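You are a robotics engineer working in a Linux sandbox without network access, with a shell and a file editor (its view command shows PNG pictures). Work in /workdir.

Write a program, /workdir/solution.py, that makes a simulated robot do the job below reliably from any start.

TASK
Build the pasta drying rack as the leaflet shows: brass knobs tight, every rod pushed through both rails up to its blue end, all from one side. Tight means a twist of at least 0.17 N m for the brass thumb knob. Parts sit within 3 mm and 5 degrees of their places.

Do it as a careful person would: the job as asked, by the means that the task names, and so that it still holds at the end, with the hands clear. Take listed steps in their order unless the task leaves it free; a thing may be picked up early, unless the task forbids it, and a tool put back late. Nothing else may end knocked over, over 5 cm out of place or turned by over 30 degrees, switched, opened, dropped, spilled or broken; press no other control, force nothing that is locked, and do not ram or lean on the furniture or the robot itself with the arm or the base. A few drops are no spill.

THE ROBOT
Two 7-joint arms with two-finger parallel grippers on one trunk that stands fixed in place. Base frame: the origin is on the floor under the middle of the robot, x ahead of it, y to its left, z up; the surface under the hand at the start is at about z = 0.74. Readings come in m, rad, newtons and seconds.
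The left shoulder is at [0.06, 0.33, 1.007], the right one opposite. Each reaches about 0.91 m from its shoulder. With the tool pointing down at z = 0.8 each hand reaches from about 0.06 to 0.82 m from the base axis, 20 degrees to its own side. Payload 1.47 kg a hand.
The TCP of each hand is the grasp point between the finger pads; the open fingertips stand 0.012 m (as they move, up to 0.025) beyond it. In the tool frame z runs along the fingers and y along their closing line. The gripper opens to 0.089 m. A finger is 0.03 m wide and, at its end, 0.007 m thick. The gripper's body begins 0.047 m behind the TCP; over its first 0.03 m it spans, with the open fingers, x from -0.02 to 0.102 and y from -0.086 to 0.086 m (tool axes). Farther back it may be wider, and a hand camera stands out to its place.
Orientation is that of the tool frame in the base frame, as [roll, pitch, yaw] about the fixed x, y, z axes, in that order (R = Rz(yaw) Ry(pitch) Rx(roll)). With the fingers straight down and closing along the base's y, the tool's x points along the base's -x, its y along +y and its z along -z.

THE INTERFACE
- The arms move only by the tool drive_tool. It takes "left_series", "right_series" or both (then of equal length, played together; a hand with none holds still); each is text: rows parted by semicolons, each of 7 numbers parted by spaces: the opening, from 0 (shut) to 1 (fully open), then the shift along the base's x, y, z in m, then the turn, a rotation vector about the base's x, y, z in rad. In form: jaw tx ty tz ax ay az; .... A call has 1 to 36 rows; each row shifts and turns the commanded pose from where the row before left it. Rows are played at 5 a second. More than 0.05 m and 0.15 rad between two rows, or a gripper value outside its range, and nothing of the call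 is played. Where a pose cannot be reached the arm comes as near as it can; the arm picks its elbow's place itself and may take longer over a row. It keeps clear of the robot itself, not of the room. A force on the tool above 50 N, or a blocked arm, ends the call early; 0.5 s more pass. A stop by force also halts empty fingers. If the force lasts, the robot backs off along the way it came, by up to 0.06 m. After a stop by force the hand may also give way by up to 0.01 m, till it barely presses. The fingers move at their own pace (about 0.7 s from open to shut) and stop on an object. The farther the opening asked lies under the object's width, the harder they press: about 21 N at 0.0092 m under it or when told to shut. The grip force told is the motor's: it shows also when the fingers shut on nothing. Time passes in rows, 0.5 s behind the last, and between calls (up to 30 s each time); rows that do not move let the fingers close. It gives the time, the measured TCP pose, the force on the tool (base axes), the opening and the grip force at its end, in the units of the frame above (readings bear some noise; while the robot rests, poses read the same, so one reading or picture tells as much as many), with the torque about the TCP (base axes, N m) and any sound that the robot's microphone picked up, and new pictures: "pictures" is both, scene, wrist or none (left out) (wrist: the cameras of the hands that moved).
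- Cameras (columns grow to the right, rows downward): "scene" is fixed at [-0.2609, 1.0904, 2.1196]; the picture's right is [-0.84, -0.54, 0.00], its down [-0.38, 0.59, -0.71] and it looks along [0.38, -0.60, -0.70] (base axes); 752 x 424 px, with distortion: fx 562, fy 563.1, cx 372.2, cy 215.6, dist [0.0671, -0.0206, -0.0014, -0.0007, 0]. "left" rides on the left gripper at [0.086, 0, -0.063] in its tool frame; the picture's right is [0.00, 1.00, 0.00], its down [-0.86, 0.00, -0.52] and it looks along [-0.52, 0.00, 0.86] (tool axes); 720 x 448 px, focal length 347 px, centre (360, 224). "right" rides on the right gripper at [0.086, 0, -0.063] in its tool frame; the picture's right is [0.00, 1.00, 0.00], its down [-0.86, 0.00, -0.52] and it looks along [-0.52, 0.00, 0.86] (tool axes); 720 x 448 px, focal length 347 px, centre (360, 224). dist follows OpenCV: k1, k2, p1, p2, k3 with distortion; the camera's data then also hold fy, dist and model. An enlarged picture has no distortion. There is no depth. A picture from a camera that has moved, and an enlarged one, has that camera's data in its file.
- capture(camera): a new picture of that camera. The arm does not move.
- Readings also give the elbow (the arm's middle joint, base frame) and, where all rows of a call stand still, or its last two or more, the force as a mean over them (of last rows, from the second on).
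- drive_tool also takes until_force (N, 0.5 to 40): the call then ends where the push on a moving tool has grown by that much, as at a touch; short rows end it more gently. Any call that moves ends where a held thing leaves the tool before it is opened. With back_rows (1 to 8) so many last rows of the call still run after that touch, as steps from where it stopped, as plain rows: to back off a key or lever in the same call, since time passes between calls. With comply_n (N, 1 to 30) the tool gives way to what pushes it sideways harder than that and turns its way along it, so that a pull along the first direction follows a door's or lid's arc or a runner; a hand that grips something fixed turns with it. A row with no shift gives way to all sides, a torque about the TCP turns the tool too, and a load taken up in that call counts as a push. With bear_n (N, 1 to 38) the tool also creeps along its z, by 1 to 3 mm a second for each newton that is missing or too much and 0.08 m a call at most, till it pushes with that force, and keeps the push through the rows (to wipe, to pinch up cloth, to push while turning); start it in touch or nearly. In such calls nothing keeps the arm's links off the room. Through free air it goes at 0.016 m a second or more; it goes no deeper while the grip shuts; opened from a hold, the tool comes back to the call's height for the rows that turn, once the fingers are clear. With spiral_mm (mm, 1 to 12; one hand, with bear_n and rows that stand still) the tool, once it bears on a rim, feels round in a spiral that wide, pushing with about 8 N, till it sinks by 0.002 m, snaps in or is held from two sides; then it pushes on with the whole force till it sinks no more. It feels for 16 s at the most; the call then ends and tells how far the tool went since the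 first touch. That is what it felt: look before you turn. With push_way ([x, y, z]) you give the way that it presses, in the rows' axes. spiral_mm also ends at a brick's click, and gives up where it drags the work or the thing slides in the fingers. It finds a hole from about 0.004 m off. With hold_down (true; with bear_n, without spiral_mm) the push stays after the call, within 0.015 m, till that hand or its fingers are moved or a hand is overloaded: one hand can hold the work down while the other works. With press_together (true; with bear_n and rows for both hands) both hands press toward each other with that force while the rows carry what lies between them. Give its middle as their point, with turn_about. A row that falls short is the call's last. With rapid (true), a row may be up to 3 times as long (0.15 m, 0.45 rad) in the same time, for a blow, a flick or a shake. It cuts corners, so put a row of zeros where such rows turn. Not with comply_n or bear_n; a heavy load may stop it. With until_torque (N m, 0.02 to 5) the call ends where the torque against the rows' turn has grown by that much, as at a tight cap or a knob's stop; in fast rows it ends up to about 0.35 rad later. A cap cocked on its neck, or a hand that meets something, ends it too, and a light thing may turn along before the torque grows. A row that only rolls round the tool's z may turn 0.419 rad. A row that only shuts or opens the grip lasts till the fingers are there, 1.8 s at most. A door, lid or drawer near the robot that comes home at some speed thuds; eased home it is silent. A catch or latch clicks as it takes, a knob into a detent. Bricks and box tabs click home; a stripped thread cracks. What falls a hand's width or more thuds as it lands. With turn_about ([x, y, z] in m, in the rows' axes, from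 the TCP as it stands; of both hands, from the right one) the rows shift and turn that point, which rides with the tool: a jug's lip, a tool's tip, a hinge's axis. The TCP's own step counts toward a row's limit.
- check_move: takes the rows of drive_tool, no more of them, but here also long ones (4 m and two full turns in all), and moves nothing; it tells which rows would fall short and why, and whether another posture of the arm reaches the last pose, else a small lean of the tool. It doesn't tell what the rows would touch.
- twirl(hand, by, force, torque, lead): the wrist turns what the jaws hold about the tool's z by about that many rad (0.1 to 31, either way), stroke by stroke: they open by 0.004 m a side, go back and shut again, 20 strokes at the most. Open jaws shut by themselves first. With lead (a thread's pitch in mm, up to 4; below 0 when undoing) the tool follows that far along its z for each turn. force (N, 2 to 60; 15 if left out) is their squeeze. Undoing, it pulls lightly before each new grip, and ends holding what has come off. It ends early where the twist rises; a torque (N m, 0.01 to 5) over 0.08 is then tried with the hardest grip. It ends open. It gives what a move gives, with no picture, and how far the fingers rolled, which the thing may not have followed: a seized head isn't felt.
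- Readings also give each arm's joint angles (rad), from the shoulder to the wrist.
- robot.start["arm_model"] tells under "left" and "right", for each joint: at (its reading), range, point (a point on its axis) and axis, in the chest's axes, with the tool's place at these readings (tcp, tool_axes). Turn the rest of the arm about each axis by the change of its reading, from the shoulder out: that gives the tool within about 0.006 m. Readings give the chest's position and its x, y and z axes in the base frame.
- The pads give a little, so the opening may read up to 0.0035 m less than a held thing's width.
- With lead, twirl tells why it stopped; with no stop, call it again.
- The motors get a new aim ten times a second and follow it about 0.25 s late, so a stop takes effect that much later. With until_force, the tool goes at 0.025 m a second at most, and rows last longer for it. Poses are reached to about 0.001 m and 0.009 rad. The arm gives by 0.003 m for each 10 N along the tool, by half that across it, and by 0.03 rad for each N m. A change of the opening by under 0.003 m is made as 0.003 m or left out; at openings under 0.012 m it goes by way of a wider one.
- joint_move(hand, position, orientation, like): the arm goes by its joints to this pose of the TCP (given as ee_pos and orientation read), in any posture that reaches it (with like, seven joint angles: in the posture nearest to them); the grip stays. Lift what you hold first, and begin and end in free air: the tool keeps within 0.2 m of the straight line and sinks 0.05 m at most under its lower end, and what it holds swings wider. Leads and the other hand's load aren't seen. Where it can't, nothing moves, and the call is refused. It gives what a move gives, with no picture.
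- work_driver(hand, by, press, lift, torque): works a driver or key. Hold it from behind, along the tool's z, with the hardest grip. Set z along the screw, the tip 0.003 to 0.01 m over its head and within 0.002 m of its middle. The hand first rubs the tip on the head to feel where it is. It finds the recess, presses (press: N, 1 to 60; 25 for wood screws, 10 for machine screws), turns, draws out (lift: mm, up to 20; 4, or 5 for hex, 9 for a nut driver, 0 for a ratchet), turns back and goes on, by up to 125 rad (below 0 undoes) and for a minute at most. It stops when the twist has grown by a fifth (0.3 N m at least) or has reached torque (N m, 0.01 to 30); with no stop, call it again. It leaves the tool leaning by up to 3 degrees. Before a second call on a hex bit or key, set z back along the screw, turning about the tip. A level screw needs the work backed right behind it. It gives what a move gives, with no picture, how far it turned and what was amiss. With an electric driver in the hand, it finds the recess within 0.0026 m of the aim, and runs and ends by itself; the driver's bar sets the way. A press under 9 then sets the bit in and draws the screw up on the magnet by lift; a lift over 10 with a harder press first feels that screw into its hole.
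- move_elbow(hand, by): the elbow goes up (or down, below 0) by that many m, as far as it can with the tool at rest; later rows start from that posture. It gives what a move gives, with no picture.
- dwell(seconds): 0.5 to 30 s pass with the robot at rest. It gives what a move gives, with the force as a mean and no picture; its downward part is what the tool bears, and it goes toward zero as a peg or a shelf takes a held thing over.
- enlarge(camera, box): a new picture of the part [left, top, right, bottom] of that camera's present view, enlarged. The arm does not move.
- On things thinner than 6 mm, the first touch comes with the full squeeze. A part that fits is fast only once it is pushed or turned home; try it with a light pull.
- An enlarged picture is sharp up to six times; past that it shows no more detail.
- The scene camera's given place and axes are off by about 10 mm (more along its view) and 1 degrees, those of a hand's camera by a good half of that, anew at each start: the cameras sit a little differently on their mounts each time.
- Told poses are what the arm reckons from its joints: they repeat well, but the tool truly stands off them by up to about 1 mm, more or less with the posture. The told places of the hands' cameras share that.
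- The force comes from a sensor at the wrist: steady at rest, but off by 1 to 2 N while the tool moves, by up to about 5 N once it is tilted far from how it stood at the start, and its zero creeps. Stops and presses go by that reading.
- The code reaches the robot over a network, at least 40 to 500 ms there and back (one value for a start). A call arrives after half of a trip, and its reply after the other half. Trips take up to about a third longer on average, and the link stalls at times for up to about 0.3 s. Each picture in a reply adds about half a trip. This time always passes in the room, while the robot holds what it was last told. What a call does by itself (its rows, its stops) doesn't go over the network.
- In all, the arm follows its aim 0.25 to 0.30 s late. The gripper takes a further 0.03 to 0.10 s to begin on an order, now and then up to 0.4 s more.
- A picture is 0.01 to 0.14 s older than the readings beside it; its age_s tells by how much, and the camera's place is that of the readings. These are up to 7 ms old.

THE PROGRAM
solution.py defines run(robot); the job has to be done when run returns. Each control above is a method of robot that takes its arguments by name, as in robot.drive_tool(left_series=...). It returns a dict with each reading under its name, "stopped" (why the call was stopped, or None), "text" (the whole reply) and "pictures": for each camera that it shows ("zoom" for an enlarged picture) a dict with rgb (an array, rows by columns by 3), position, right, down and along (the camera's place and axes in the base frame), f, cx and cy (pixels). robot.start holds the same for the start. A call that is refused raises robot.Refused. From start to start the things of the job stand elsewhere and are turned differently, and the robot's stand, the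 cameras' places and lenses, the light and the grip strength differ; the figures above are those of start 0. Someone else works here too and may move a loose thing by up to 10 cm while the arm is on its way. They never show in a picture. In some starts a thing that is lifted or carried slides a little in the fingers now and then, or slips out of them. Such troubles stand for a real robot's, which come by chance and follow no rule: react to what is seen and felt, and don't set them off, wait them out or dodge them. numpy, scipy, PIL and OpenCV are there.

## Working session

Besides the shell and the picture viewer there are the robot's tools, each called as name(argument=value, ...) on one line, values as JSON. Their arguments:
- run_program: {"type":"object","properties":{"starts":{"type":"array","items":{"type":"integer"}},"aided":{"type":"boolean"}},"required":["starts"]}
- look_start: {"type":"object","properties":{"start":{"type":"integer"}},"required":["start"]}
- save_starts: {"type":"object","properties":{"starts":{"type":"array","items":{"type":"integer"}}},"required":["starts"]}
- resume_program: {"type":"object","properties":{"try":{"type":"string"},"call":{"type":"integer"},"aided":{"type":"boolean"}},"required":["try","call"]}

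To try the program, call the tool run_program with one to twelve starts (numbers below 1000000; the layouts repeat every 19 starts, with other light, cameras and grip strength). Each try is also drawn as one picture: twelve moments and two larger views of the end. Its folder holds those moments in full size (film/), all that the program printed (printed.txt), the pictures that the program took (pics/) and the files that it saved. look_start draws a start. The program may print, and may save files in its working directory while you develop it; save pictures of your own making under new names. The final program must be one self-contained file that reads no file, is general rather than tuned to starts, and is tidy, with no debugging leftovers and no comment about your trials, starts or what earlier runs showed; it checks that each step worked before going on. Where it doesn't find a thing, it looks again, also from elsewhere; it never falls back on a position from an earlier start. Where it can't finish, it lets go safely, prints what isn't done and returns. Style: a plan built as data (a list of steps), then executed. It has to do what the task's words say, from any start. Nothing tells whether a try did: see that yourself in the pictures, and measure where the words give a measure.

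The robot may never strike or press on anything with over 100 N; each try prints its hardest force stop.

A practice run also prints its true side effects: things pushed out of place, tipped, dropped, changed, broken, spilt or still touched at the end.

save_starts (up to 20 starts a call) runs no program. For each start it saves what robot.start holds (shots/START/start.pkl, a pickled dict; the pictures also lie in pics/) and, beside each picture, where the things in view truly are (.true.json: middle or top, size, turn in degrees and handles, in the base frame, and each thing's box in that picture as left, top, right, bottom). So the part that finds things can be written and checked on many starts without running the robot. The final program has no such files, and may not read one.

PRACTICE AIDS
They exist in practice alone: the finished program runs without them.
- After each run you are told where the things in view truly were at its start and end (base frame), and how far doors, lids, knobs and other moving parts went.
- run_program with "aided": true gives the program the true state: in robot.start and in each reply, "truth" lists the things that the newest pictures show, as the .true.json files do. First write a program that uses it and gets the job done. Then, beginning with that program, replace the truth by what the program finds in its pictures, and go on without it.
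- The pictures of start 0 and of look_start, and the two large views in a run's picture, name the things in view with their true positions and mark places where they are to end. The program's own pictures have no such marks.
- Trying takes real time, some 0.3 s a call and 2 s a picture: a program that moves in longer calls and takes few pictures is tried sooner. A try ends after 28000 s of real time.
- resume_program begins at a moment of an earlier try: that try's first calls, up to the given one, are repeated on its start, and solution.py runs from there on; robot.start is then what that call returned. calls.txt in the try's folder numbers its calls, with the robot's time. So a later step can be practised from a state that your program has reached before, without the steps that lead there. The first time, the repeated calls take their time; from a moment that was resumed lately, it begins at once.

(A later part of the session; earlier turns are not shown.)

```bash
cd /workdir; sed -n 1,290p src/e_build.py
```

```text
# ---------------------------------------------------------------- the job

HOLES = range(3, -4, -1)
CUBE = np.array(list(product((-1, 1), repeat=3)))
TRACKED = 0.64          # the share of its edges by which the base counts as standing where it stood
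STROKE = 240            # of the wrist, while a knob runs down its thread
TIGHT = 0.26            # N m, with a margin over the 0.17 asked for

# Viewpoints as roll, tilt and distance of the camera; and as arm, place from the base's middle and roll.
CALIBRATION_VIEWS = [(0, 35, 0.38), (-110, 10, 0.34), (-40, -5, 0.30), (40, 25, 0.28), (110, 10, 0.34)]
SURVEY_VIEWS = [("right", 0.02, -0.30, 0), ("right", 0, -0.30, -80), ("left", 0, 0.02, 50), ("left", -0.10, 0.20, 30),
                ("left", 0.16, 0.24, 0), ("left", 0.12, 0.46, -30), ("left", -0.10, 0.46, -30)]
MARGIN = 0.01           # by how much the fingers stand wider than a part
LIFT = shift(z=0.045)


@dataclass
class Hold:
    """How a thing is to be handled: the arm, the grasp, and where it goes."""
    arm: Arm
    grasp: Grasp
    thing: Thing
    twist: np.ndarray = None        # how it is turned in its seat
    stopover: np.ndarray = None     # or where it is laid down, to be gripped another way

    def tool(self, back=0.0):
        return self.thing.pose @ self.grasp.pose @ shift(z=-back)


class Builder:
    def __init__(self, robot):
        self.robot = robot
        self.arms = {side: Arm(robot, side) for side in ("right", "left")}
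        self.base = None        # the pose of the base's top
        self.middle = None      # of the place of work
        self.mounted = {}       # how far short of its seat each part in the rack is, by part and slot
        self.loose, self.fixtures = [], []
        self.bare = None        # a map of how far around each cell the table is bare
        self.source = None      # where the thing in the hand was taken from
        self.tried = []         # tool poses that the present step has used
        self.surveys = 0

    def seat(self, job, short=0.0):
        """Where a part is let go (a knob on top of its thread), or that far before it."""
        return self.base @ seat(*job) @ shift(*-(short + THREAD_LENGTH * (job[0] is KNOB)) * np.array(job[0].way))

    def rack(self, without=None):
        return [Thing(BASE, self.base)] + [Thing(job[0], self.seat(job, short))
                                           for job, short in self.mounted.items() if job != without]

    def obstacles(self, without=None):
        rack = [] if self.base is None else self.rack(without)
        return rack + self.fixtures + [thing for thing in self.loose if thing is not without]

    # Getting about.

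    def travel(self, arm, goal):
        """Goes to the goal by the lowest route that keeps clear of everything; from under the rack, backward first."""
        things, routes = self.obstacles() + [TABLE], []

        def room(poses):
            points, radii = arm.body(poses, arm.opening)
            fold = np.linalg.norm(points[:, -1] - arm.shoulder, axis=1) - 0.1
            return np.minimum(clearance(points, radii, things), fold)

        def climb(end, back, height):
            stairs = [end, arm.within_reach(end @ shift(z=-back))] if back else [end]
            return stairs + [arm.within_reach(raised(stairs[-1], height))] * int(stairs[-1][2, 3] < height)

        for back, height in product((0, 0.08, 0.16), np.arange(min(arm.aim[2, 3], goal[2, 3], 1.15), 1.2, 0.02)):
            up, down = climb(arm.aim, back, height), climb(goal, back, height)
            across = up[-1:] + arm.between(up[-1], down[-1], 0.012)
            rooms = [room(poses) for poses in (across, *(way[:1] + arm.along(way, 0.012) for way in (up, down)))]
            wanted = [[rooms[0][i] + 0.25 * distance(pose, across[i]) - 0.002 for pose in across] for i in (0, -1)]
            lacks = [np.clip(np.min(wanted, axis=0), 0.004, 0.035 if arm.load else 0.025) - rooms[0],
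                     *(min(way[0] - 0.003, 0.001) - way for way in rooms[1:])]
            routes.append((np.concatenate(lacks).max(), up[1:] + down[::-1]))
            if routes[-1][0] <= 0:
                break
        arm.go(*min(routes, key=lambda route: route[0])[1])

    def park(self, arm):
        if distance(arm.aim, arm.rest) > 0.01:
            self.travel(arm, arm.rest)
        if abs(arm.reading("joint angles")[0]) > 1:     # the elbow has wandered
            arm.take_posture(arm.rest)

    def use(self, arm):
        for other in self.arms.values():
            if other is not arm or abs(arm.reading("joint angles")[0]) > 1.8 and not arm.load:
                self.park(other)
        return arm

    def look_at(self, arm, target, roll, tilt, reach):
        """Takes a view of the target from that far, or from as much farther as gives the hand room."""
        for more in np.arange(0, 0.15, 0.015):
            pose = arm.viewpoint(target, reach + more, arm.facing(target, roll, tilt))
            if clearance(*arm.body([pose], arm.opening), self.obstacles()) > 0.025:
                break
        self.travel(self.use(arm), pose)
        return arm.look()

    def get_ready(self):
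        for arm in self.arms.values():
            arm.go(raised(arm.aim, 1.10))
            arm.take_posture(arm.rest)

    # Finding things.

    @staticmethod
    def base_spots(views):
        return [raised(pose, BASE_TOP) for score, pose in spots(BASE.rests[0][0], views, [], TABLE_TOP, 1) if score > 0.4]

    def find_base(self):
        """Takes the base's pose roughly from its colour."""
        found = self.base_spots([arm.first_view for arm in self.arms.values()])
        for arm, ahead in product(self.arms.values(), (0.45, 0.65, 0.3)):
            found = found or self.base_spots([self.look_at(arm, (ahead, 0.05 * arm.sign, TABLE_TOP), 0, 30, 0.45)])
        if not found:
            raise Mishap("the base is not to be seen")
        self.base, self.middle = found[0], origin(raised(found[0], TABLE_TOP))

    def calibrate(self, side):
        arm = self.arms[side]
        views = [self.look_at(arm, origin(self.base), roll * arm.sign, tilt, reach)
                 for roll, tilt, reach in CALIBRATION_VIEWS]
        base = Thing(BASE, (self.base_spots(views) or [self.base])[0])
        if calibrate(arm, base, views) < 0.7:
            arm.mount = CAMERA_MOUNT
            raise Mishap(f"the {side} camera's views of the base don't agree")
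        self.base = raised(base.pose, BASE_TOP)

    def track_rack(self, views, spread=(3, 3, 1, 0.2, 0.2, 1)):
        """Corrects the rack's pose by views of its base; gives the share of the base's edges that they show."""
        base, *others = self.rack()
        motion, share = fit([base], views, others + views[0].arm.carried() + self.loose, spread)
        if share > TRACKED:
            pose = motion @ self.base
            self.base = shift(*origin(pose)[:2], BASE_TOP) @ turn(z=heading(pose))
        return share

    def find_rack(self, arm):
        """Looks at the rack from above, and searches for it in case it has been moved."""
        views, last_seen = [], self.base
        for roll in (0, 60, -60):
            views.append(self.look_at(arm, origin(last_seen), roll, 25, 0.42))
            found = []
            for self.base in [last_seen] + self.base_spots(views):
                self.base = fit(self.rack(), views, arm.carried(), (15, 15, 0.1, 0.1, 0.1, 4))[0] @ self.base
                found.append((self.track_rack(views), self.base))
            share, self.base = max(found, key=lambda pair: pair[0])
            if share > 0.85 - 0.07 * len(views):
                return views
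            self.base = last_seen
        raise Mishap("the rack is not to be seen")

    def survey(self):
        """Finds all loose parts anew; each round of views is taken from other sides than the last."""
        views, wanted = [], {part: part.count - sum(job[0] is part for job in self.mounted)
                             for part in (ROD, LEG, RAIL, KNOB)}
        for _ in range(2):
            twist = (0, 35, -35)[self.surveys % 3]
            self.surveys += 1
            views += self.find_rack(self.arms["right"])
            views += [self.look_at(self.arms[side], self.middle + (x, y, 0), roll + twist, 25, 0.42)
                      for side, x, y, roll in SURVEY_VIEWS]
            self.loose = []
            for part, count in wanted.items():
                self.loose += find(part, views, self.obstacles(), count)
            self.bare = bare_table(views, self.obstacles())
            if len(self.loose) == sum(wanted.values()):
                break

    def note_holders(self):
        for fixture, part in ((STAND, LEG), (CRADLE, ROD)):
            row = [thing for thing in self.loose if thing.part is part]
            self.fixtures += [holder(fixture, row)] if len(row) == part.count else []

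    # Setting the base where both arms can work on it.

    def draw_in(self):
        for _ in range(3):
            pull = self.pull_needed()
            if pull < 0.006:
                return
            arm, hook = self.plan_hook()
            arm.opening = FULL_OPENING
            self.travel(self.use(arm), shift(z=0.04) @ hook)
            if self.track_rack([arm.look()]) < TRACKED:
                raise Mishap("the base is not where it was")
            if arm.feel([hook], 6):
                raise Mishap("there is no room behind the base")
            arm.go(shift(x=-pull - 0.011) @ hook, step=0.008)
            arm.go(shift(x=0.008) @ arm.aim, shift(x=0.008, z=0.05) @ arm.aim)
            self.base = shift(x=-pull) @ self.base
            self.find_rack(arm)

    def pull_needed(self):
        """How far the base has to come for an upright hand to reach each knob; less if parts lie in its way."""
        studs = [origin(raised(self.seat((KNOB, corner)), 0.97)) for corner in CORNERS]
        spheres, rooms = np.vstack([(0, 0, 0, 0), *map(part_spheres, self.loose)]), []
        for pull in np.arange(0, 0.2, 0.005):
            stretch = max(min(arm.stretch(tool_pose(stud - (pull, 0, 0), 0)) for arm in self.arms.values())
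                          for stud in studs)
            rooms.append(clearance(spheres[:, :3], spheres[:, 3], [Thing(BASE, shift(x=-pull) @ self.base)]))
            crowded = rooms[-1] < min(0.026, rooms[0] - 0.002)
            if stretch <= (FULL_STRETCH - 0.004 if crowded else GOOD_STRETCH):
                break
        return pull

    def plan_hook(self):
        """The arm and the pose in which its open fingers stand behind the base's far edge."""
        side, options = 0.015 - 0.15 * np.tan(np.radians(heading(self.base))), []
        for arm, tilt in product(self.arms.values(), range(0, 45, 5)):
            corner = (0.155 + 0.017 * np.tan(np.radians(tilt)), side, -0.017)
            pose = self.base @ tool_pose(corner, 180, tilt) @ shift(x=0.015, z=-0.012)
            options.append((arm.effort(pose) + arm.effort(shift(z=0.04) @ pose) + tilt / 10, arm, pose))
        return min(options, key=lambda option: option[0])[1:]

    # Taking a part.

    def grips(self, thing, others, lead=lambda pose: LIFT @ pose):
        """For each arm and grasp that can get at the thing: the cost, and the best of the thing's like poses."""
        found = {}
        for arm, grasp in product(self.arms.values(), thing.part.grasps):
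            options, opening = [], grasp.width + MARGIN
            for pose in thing.pose @ thing.part.turns:
                tool = pose @ grasp.pose
                ends = [tool, tool @ shift(z=-thing.part.standoff), lead(pose) @ grasp.pose]
                cost = sum(map(arm.effort, ends)) + 2 * abs(tool[2, 1]) if arm.effort(tool) < np.inf else np.inf
                if cost < np.inf and clearance(*arm.body(ends, opening), [TABLE]).min() > 0.001:
                    route = [tool @ shift(z=-back) for back in (0, 0.015, 0.03, 0.05, 0.075, 0.1, 0.13)]
                    room = clearance(*arm.body(route, opening), others).min()
                    cost += 6 * sum(distance(tool, other) < 0.01 and angle(tool, other) < 8 for other in self.tried)
                    options += [(cost + (max(0, 0.012 - room) / 0.004) ** 2, pose)] * int(room > -0.0005)
            if options:
                found[arm, grasp] = min(options, key=lambda option: option[0])
        return found

    def stopovers(self, thing):
        """Poses in which the thing could be let go on a bare part of the table."""
        spheres = part_spheres(Thing(thing.part, np.eye(4)))[:, :3]
        for y in (-0.3, 0, 0.3):
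            score = np.minimum(self.bare, 0.05 + np.ptp(spheres) / 2) - 0.1 * np.linalg.norm(GRID - (0.5, y, 0), axis=-1)
            spot = shift(*GRID.reshape(-1, 3)[np.argmax(score)][:2], TABLE_TOP + 0.004)
            for rest, yaw in product(thing.part.rests[-1][1], range(0, 360, 30)):
                pose = spot @ turn(z=yaw) @ shift(*-Thing(thing.part, rest).middle()[:2]) @ rest
                if sample(self.bare, (place(pose, spheres) - GRID[0, 0])[None, :, :2] / CELL).min() > 0.025:
                    yield pose

    def plan_hold(self, things, job):
        """The easiest way to take one of these things to its seat; failing that, to a stopover on the way there."""
        part, stopovers = job[0], None
        goal = self.seat(job, part.leave)
        puts = self.grips(Thing(part, goal), self.obstacles(job), lambda pose: pose @ shift(*part.hover))
        onward = {key: (cost, {"twist": inverse(goal) @ pose}) for key, (cost, pose) in puts.items() if key[1].mounts}
        picks = [(thing, puts if job in self.mounted else self.grips(thing, self.obstacles(thing))) for thing in things]
        for _ in range(3 * bool(things)):
            options = [(cost + onward[arm, grasp][0] + grasp.cost + 6 * ((arm.side == "right") != (part is ROD)),
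                        Hold(arm, grasp, thing, **onward[arm, grasp][1]), pose)
                       for thing, grips in picks for (arm, grasp), (cost, pose) in grips.items() if (arm, grasp) in onward]
            if options:
                _, hold, hold.thing.pose = min(options, key=lambda option: option[0])
                self.tried += [hold.tool(), (goal @ hold.twist if hold.stopover is None else hold.stopover) @ hold.grasp.pose]
                return hold
            stopovers = stopovers or [self.grips(Thing(part, pose), self.obstacles()) for pose in self.stopovers(things[0])]
            known = dict(onward)
            for grips in stopovers:
                after = min((cost + known[key][0] for key, (cost, _) in grips.items() if key in known), default=np.inf)
                for key, (cost, pose) in grips.items():
                    if key not in known and cost + after < onward.get(key, [np.inf])[0]:
                        onward[key] = cost + after, {"stopover": pose}
        raise Mishap(f"no {part.name} lies within reach")

    def approach(self, hold):
        self.use(hold.arm).opening = hold.grasp.width + MARGIN
        self.travel(hold.arm, hold.tool(hold.thing.part.standoff))
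        return hold.arm.look()

    def inspect(self, thing, view, spread):
        pivot = shift(*thing.middle()) @ turn(z=heading(thing.pose))
        found = locate([thing], [view], self.obstacles(thing), spread, pivot)
        if not found or np.linalg.norm(thing.middle() - origin(pivot)) > 0.01:
            raise Mishap(f"the {thing.part.name} is not where it was")

    def grip(self, hold):
        arm, part = hold.arm, hold.thing.part
        if arm.feel([hold.tool()], 8) and distance(arm.pose(), hold.tool()) > 0.003:
```

```bash
cd /workdir; sed -n 290,560p src/e_build.py; cat src/z_dev.py
```

```text
        if arm.feel([hold.tool()], 8) and distance(arm.pose(), hold.tool()) > 0.003:
            raise Mishap(f"the fingers met something beside the {part.name}")
        arm.set_fingers(0)
        if abs(arm.reading("finger_gap") - hold.grasp.width) > 0.003:
            raise Mishap(f"the {part.name} is not between the fingers")
        planned = inverse(hold.grasp.pose)
        off = origin(inverse(arm.pose()) @ hold.thing.pose) - origin(planned)
        arm.load, self.source = Thing(part, shift(off[0], 0, off[2]) @ planned), hold.thing.pose

    def pick(self, hold):
        arm, thing, spread = hold.arm, hold.thing, np.array(RESTING)
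        if thing.part is RAIL:      # its ends show only from the side
            roll = wrap(arm.roll(hold.tool()) % 180 - 90)
            self.inspect(thing, self.look_at(arm, thing.middle(), roll, 25, 0.24), spread)
            spread[0] = 0.5
        self.inspect(thing, self.approach(hold), spread)
        self.grip(hold)
        self.loose.remove(thing)
        arm.go(LIFT @ arm.aim, step=0.015)

    def fetch(self, job):
        """Takes a part so that it can be mounted; one that lies awkwardly is first laid down another way."""
        things = [thing for thing in self.loose if thing.part is job[0]]
        for _ in range(4):
            hold = self.plan_hold(things, job)
            self.pick(hold)
            if hold.stopover is None:
                return hold
            self.put_down(hold.arm, hold.stopover)
            things = [Thing(job[0], shift(z=-0.004) @ hold.stopover)]
            self.loose += things
        raise Mishap(f"the {job[0].name} can't be gripped as it should")

    def put_down(self, arm, pose):
        tool = pose @ inverse(arm.load.pose)
        self.travel(arm, LIFT @ tool)
        arm.push(tool, np.array([0, 0, -1]), 0.04, -0.01)
        self.release(arm, 0.05)

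    def release(self, arm, back):
        arm.load = None
        arm.set_fingers(min(arm.reading("finger_gap") + MARGIN, FULL_OPENING))
        arm.back_off(back)

    # Putting it in its place.

    def sight_load(self, arm, job, target):
        """Measures how the part sits in the hand; gives a view, and an enlarged one of its tip and the target."""
        part, view = job[0], arm.look()
        held = Thing(part, view.tool @ arm.load.pose)
        ends = np.vstack([end + 0.012 * CUBE for end in (place(held.pose, part.tip), target)])
        views, length, across = [view, arm.zoom(view, ends)], held.pose[:3, 0], view.tool[:3, 1]
        pivot = frame(np.column_stack([length, across, np.cross(length, across)]), place(view.tool, (0, 0, 0.012)))
        level, down, pitch = part.slide
        motion, share = fit([held], views, self.rack(job), (level, 0.5, down, 0.3, pitch, 0.5), pivot)
        if share < FOUND:
            raise Mishap(f"the {part.name} sits badly in the fingers")
        arm.load.pose, arm.aim = inverse(view.tool) @ motion @ held.pose, arm.pose()
        return views

    def sight_seat(self, job, view):
        """The seat's pose. On top of the legs, which have some play, the parts there tell it."""
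        goal, rack = self.seat(job), self.rack(job)
        near = [thing for thing in rack if thing.part in (LEG, RAIL) and clearance(origin(goal)[None], 0, [thing]) < 0.025]
        if near:
            others = view.arm.carried() + [thing for thing in rack if thing not in near]
            motion, share = fit(near, [view], others, (*1.2 - 1.1 * np.abs(job[0].way), 0.1, 0.1, 0.2), goal)
            goal = motion @ goal if share > FOUND else goal
        return goal

    def line_up(self, hold, job):
        """Hovers before the seat and measures both the part in the hand and the seat; gives the part's goal."""
        arm, part, found = hold.arm, job[0], False

        def hover():
            return self.seat(job) @ hold.twist @ shift(*part.hover) @ inverse(arm.load.pose)

        for _ in range(4):
            self.travel(arm, hover())
            view, enlarged = self.sight_load(arm, job, place(self.seat(job, part.entry) @ hold.twist, part.tip))
            if self.track_rack([view]) < TRACKED and not found:
                found = self.find_rack(arm)
            elif distance(arm.aim, hover()) < 0.012:
                return self.sight_seat(job, enlarged) @ hold.twist
        raise Mishap(f"the {part.name} can't be lined up")

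    def push(self, arm, job, goal):
        """Pushes the held part in till it is home, or nearly so for a rod; tells whether it got there."""
        part = job[0]
        try:
            tool, way = goal @ inverse(arm.load.pose), goal[:3, :3] @ part.way
            if arm.push(tool, way, part.entry + 0.003, part.leave or -0.005) > part.slack and part in (LEG, KNOB):
                arm.feel_for_hole()
        finally:
            self.mounted[job] = shortfall(arm.carried()[0], goal)
        return self.mounted[job] < part.leave + part.slack

    def draw_out(self, arm, job):
        """Draws the held part out of the rack; tells whether it came."""
        way = arm.carried()[0].pose[:3, :3] @ job[0].way
        if arm.feel([shift(*(self.mounted[job] - job[0].entry - 0.012) * way) @ arm.aim], TOUCH):
            return False
        del self.mounted[job]
        return True

    def insert(self, hold, job):
        arm, part = hold.arm, job[0]
        for detour in part.search:
            goal = self.line_up(hold, job) @ detour
            arm.go(*[goal @ shift(*-(part.entry + gap) * np.array(part.way)) @ inverse(arm.load.pose)
                     for gap in (0.012, 0.005)])
            if self.push(arm, job, goal) or not self.draw_out(arm, job):
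                return
        raise Mishap(f"the {part.name} does not go in")

    def mount(self, part, slot):
        job = part, slot
        if job in self.mounted:     # an earlier try has left it there
            hold = self.plan_hold([Thing(part, self.seat(job))], job)
            hold.thing.pose = self.seat(job, self.mounted[job]) @ hold.twist
            if self.settle(job, self.approach(hold)):
                return
            hold.thing.pose = self.seat(job, self.mounted[job]) @ hold.twist
            self.approach(hold)
            self.grip(hold)
            if not self.draw_out(hold.arm, job):
                raise Mishap(f"the {part.name} sticks")
        else:
            hold = self.fetch(job)
        self.insert(hold, job)
        self.release(hold.arm, part.standoff)
        if not self.settle(job, hold.arm.look()):
            raise Mishap(f"the {part.name} does not go home")

    def settle(self, job, view):
        """Sees whether a part is home and presses it if it is not; tells whether it is home then."""
        goal, slack = self.measure(job, view), job[0].slack
        if self.mounted[job] > slack and not -0.011 < self.press(view.arm, job, goal) < slack:
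            return False
        self.mounted[job] = 0.0
        return True

    def measure(self, job, view):
        """Measures how far short of its seat a part is, by other views if this one doesn't tell; gives the seat."""
        part, way, arm = job[0], np.array(job[0].way), view.arm
        for roll in (None, 50, -50):
            if roll is not None:
                view = self.look_at(arm, origin(self.seat(job, self.mounted[job])), roll, 15, 0.22)
            if self.track_rack([view]) < TRACKED and roll == 50:
                self.find_rack(arm)
            goal = self.sight_seat(job, view)
            for short in (self.mounted[job], 0):
                thing = Thing(part, goal @ shift(*-short * way))
                if locate([thing], [view], self.rack(job), (*0.5 + 4 * np.abs(way), 0.4, 0.4, 0.4), thing.pose):
                    self.mounted[job] = shortfall(thing, goal)
                    return goal
        del self.mounted[job]
        raise Mishap(f"the {part.name} is not in its place")

    def press(self, arm, job, goal):
        """Presses a part along its way with the shut fingertips; gives how far short of the goal it stays."""
        part, short, way = job[0], self.mounted[job], goal[:3, :3] @ job[0].way
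        attitude = (arm.aim if abs(arm.aim[2, 1]) < 0.5 else arm.facing(origin(goal), 0, 15))[:3, :3]
        corner = 0.015 * np.sign(np.round(way @ attitude[:, 0], 1))
        pose = frame(attitude, place(goal, part.tail)) @ shift(x=-corner, z=-FINGERTIP)
        arm.set_fingers(0)
        self.travel(arm, shift(*-(short + 0.012) * way) @ pose)
        self.mounted[job] = arm.push(pose, way, short + 0.008, -0.012)
        arm.back_off(0.03)
        return self.mounted[job]

    # Screwing a knob down.

    def tighten(self, corner):
        job, opening = (KNOB, corner), 0.035
        if job not in self.mounted:
            self.mount(*job)
        above = place(self.seat(job), (0, 0, 0.03))
        arm = min(self.arms.values(), key=lambda a: max(a.stretch(tool_pose(above, 0)), 0.625 * (a.side == "right")))
        arm.opening = opening
        self.travel(self.use(arm), arm.within_reach(shift(z=0.028) @ arm.facing(above, STROKE / 2)))
        short = self.mounted[job]
        goal = self.measure(job, arm.look())
        pose = arm.facing(place(goal, (0, 0, short + 0.013)), STROKE / 2)
        self.travel(arm, shift(z=0.02) @ pose)
        if arm.feel([pose], 6):
            raise Mishap("the fingers met the knob")
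        for _ in range(int((THREAD_LENGTH + short) / THREAD_PITCH * 360 / STROKE)):
            stroke = [arm.aim @ turn(z=roll) for roll in np.linspace(0, STROKE, 12)]
            if arm.play(stroke, [0] * 12, until_torque=0.1):
                break
            sunk = shift(z=-THREAD_PITCH * STROKE / 360)
            arm.play(stroke[-1:] + [sunk @ pose for pose in stroke[::-1]], [opening] * 13)
        tight = any(arm.twirl(12, TIGHT) for _ in range(3))
        arm.back_off(0.025)
        self.mounted[job] = -THREAD_LENGTH / 2
        if not -0.011 < self.press(arm, job, goal) < -0.002 or not tight:
            raise Mishap("the knob is not tight on the rail")

    # Ending, and starting over.

    def finish(self):
        for arm in self.arms.values():
            self.park(arm)

    def let_go(self):
        """Sets down what a hand still holds where it was taken, unless it is in the rack; draws the hands back."""
        for arm in self.arms.values():
            if arm.load and arm.reading("finger_gap") > 0.003 and not overlaps(arm.carried()[0], self.rack()):
                with suppress(Mishap):
                    self.put_down(arm, self.source)
            arm.load = None
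            if distance(arm.aim, arm.rest) > 0.01:
                with suppress(Mishap):
                    self.release(arm, 0.05 * (arm.aim[2, 3] < 1.0))

    def attempt(self, step, *details):
        """Carries out one step, with fresh looks after each mishap; tells whether it was done."""
        self.tried = []
        for count in range(5):
            try:
                if count and self.surveys:
                    self.survey()
                step(self, *details)
                return True
            except (Mishap, self.robot.Refused) as mishap:
                print(f"Trouble in {step.__name__}: {mishap}")
                self.let_go()
        return False


PLAN = [
    ("raise the hands", Builder.get_ready),
    ("find the base", Builder.find_base),
    *[(f"calibrate the {side} camera", Builder.calibrate, side) for side in ("left", "right")],
    ("find the parts", Builder.survey),
    ("note their holders", Builder.note_holders),
    ("bring the base within reach", Builder.draw_in),
    *[(f"leg {corner}", Builder.mount, LEG, corner) for corner in CORNERS],
    *[(f"rail {side}", Builder.mount, RAIL, side) for side in (-1, 1)],
    *[step for corner in CORNERS for step in ((f"knob {corner}", Builder.mount, KNOB, corner),
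                                              (f"tighten knob {corner}", Builder.tighten, corner))],
    *[(f"rod {hole}", Builder.mount, ROD, hole) for hole in HOLES],
    ("clear the hands", Builder.finish),
]


def run(robot):
    builder = Builder(robot)
    for index, (_, *step) in enumerate(PLAN):
        if not builder.attempt(*step):
            builder.attempt(Builder.finish)
            print("Not done:", ", ".join(name for name, *_ in PLAN[index:-1]))
            return
    print("The rack is built.")


# ================================================================ development logging
import pickle, sys as _sys, time as _time, traceback as _tb
np.set_printoptions(precision=4, suppress=True, linewidth=200)
TIME_LIMIT = 1400; MAX_TROUBLES = 6
class Dev:
    out = None; robot = None; builder = None; step = ''; fits = []; troubles = 0
def note(*a): Dev.out.write(' '.join(str(x) for x in a) + '\n')
def print(*a):
    note('PRINT', *a); Dev.troubles += 1
    if Dev.troubles > MAX_TROUBLES: raise SystemError('too many troubles')
def _six(P): return np.r_[origin(P) * 1000, np.degrees(rotation_vector(P))].round(1)
class Recorder:
    def __init__(s, robot):
        s.robot = robot; s.start = robot.start; s.Refused = robot.Refused; s.calls = 0; s.time = 0
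        s.log = [dict(name='start', reply=s.strip(robot.start))]; s.truth = robot.start.get('truth')
    def strip(s, r):
        r = dict(r); r['pictures'] = {k: {a: b for a, b in p.items() if a != 'rgb'} for k, p in (r.get('pictures') or {}).items()}; return r
    def __getattr__(s, name):
        def call(**kw):
            if s.time > TIME_LIMIT: raise SystemError('time limit')
            try: r = getattr(s.robot, name)(**kw)
            except s.Refused as e:
                s.log.append(dict(name=name, kw=kw, reply={}, refused=str(e))); raise
            s.calls += 1; s.time = r.get('time', s.time)
            s.log.append(dict(name=name, kw=kw, reply=s.strip(r), wall=_time.time(), tag=Dev.step))
            if r.get('pictures') and name != 'enlarge': s.truth = r.get('truth')
            extra = [l for l in r['text'].split('\n') if l and not l.startswith(('time', 'left_', 'right_', 'chest', 'fingers rolled', 'strokes')) and 'joints allow' not in l and 'force on the tool changed' not in l]
            if extra and name in ('drive_tool', 'joint_move', 'twirl'): note('     call', s.calls, 't', s.time, r.get('fingers rolled', ''), [e[:150] for e in extra])
            return r
        return call
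    def save(s): pickle.dump(s.log, open('log.pkl', 'wb')); pickle.dump(Dev.fits, open('fits.pkl', 'wb'))
def _true(thing):
    """truth minus belief, mm"""
    T = Dev.robot.truth or []
    c = place(thing.pose, {LEG: (0, 0, -.053), KNOB: (0, 0, -.007), ROD: (.0975, 0, 0), RAIL: (0, 0, 0), BASE: (0, 0, -.014)}[thing.part])
    t = min((t for t in T if thing.part.name in t['name']), key=lambda t: np.linalg.norm(t['centre'] - c), default=None)
    if t is None or np.linalg.norm(t['centre'] - c) > .15: return '-'
    return f"{((t['centre'] - c) * 1000).round(1)} tilt {t['tilt']:.0f}"
_vinit = View.__init__
def _view(self, picture, arm): _vinit(self, picture, arm); self.call = Dev.robot.calls; self.gap = float(arm.reading('finger_gap'))
View.__init__ = _view
_fit = fit
def fit(things, views, others, spread, pivot=None):
    motion, share = _fit(things, views, others, spread, pivot)
    f = _sys._getframe(1); who = f.f_back.f_code.co_name if f.f_code.co_name == 'locate' else f.f_code.co_name
    if who != '<genexpr>' and who != 'find':
        Dev.fits.append(dict(who=who, step=Dev.step, things=[(t.part.name, t.pose) for t in things], others=[(t.part.name, t.pose) for t in others], views=[(v.call, v.arm.side, v.gap) for v in views], mount=views[0].arm.mount, spread=np.array(spread), pivot=pivot, motion=motion, share=share, call=Dev.robot.calls))
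        P = shift(*origin(things[0].pose)) if pivot is None else pivot
        note(f'   c{Dev.robot.calls} {who} {things[0].part.name} {share:.2f}' + ' LOW' * int(share < FOUND + .1), _six(inverse(P) @ motion @ P), 'true', _true(Thing(things[0].part, motion @ things[0].pose)) if who != 'sight_seat' else '')
    return motion, share
_find = find
def find(part, views, others, count, *a):
    t = _time.process_time(); F = _find(part, views, others, count, *a)
    note('   find', part.name, len(F), 'of', count, f'{_time.process_time() - t:.0f}s', [f.middle().round(3).tolist() for f in F]); return F
_cal = calibrate
def calibrate(arm, base, views):
    r = _cal(arm, base, views); note('   cal', arm.side, round(r, 2), _six(inverse(CAMERA_MOUNT) @ arm.mount), _true(base)); return r
def _wrap(name, before=None, after=None):
    f = getattr(Builder, name)
    def g(self, *a):
        if before: before(self, *a)
        r = f(self, *a)
        if after: after(self, r, *a)
        return r
    setattr(Builder, name, g)
def _step(b, step, *d):
    Dev.builder = b; Dev.step = step.__name__ + ' ' + ' '.join(str(getattr(x, 'name', x)) for x in d); note('===', Dev.step, 't', Dev.robot.time, 'call', Dev.robot.calls)
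    if Dev.robot.calls: Dev.robot.save()
_wrap('attempt', _step)
def _hold(b, h, things, job):
    put = h.stopover @ h.grasp.pose if h.twist is None else b.seat(job) @ h.twist @ h.grasp.pose
    note('   hold', h.arm.side, h.thing.middle().round(3), 'grasp', job[0].grasps.index(h.grasp), 'lean', split_pose(h.tool())[1].round()[:2], split_pose(put)[1].round()[:2], 'roll', round(h.arm.roll(h.tool())), round(h.arm.roll(put)), 'stretch', round(h.arm.stretch(h.tool()), 2), round(h.arm.stretch(put), 2), *(['STOPOVER', _six(h.stopover)] if h.twist is None else []))
_wrap('plan_hold', after=_hold)
_wrap('push', after=lambda b, r, arm, job, goal: note('   push', job[0].name, 'home' if r else 'MISSED', _six(inverse(goal) @ arm.carried()[0].pose), 'touch' if arm.reply['stopped'] else 'free', arm.reading('contact_force').round(1)))
_wrap('press', lambda b, arm, job, goal: setattr(Dev, 'short', b.mounted[job]), lambda b, r, arm, job, goal: note('   press', job[0].name, round(Dev.short * 1000, 1), '->', round(r * 1000, 1)))
_wrap('draw_out', after=lambda b, r, *a: r or note('   STUCK'))
_wrap('put_down', after=lambda b, r, arm, pose: note('   put_down', _six(pose), 'c', Dev.robot.calls))
_ffh = Arm.feel_for_hole
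def _f(arm):
    p = arm.pose(); t = Dev.robot.time; _ffh(arm); note('   SPIRAL', ((origin(arm.pose()) - origin(p)) * 1000).round(1), round(Dev.robot.time - t, 1), 's stopped:', arm.reply['stopped'], arm.reading('contact_force'), [l for l in arm.reply['text'].split('\n') if not l.startswith(('left_', 'right_', 'chest', 'time'))])
Arm.feel_for_hole = _f
_wrap('pull_needed', after=lambda b, r: note('   pull', round(r, 3)))
_wrap('let_go', lambda b: note('   TRUTH', [(t['name'][-4:], t['centre'], t['yaw'], t['tilt']) for t in Dev.robot.truth or []]))
_run = run
def run(robot):
    Dev.out = open('out.txt', 'w', buffering=1); Dev.robot = Recorder(robot)
    try: _run(Dev.robot)
    except Exception: note(_tb.format_exc())
    note('END t', Dev.robot.time, 'calls', Dev.robot.calls); Dev.robot.save()
```

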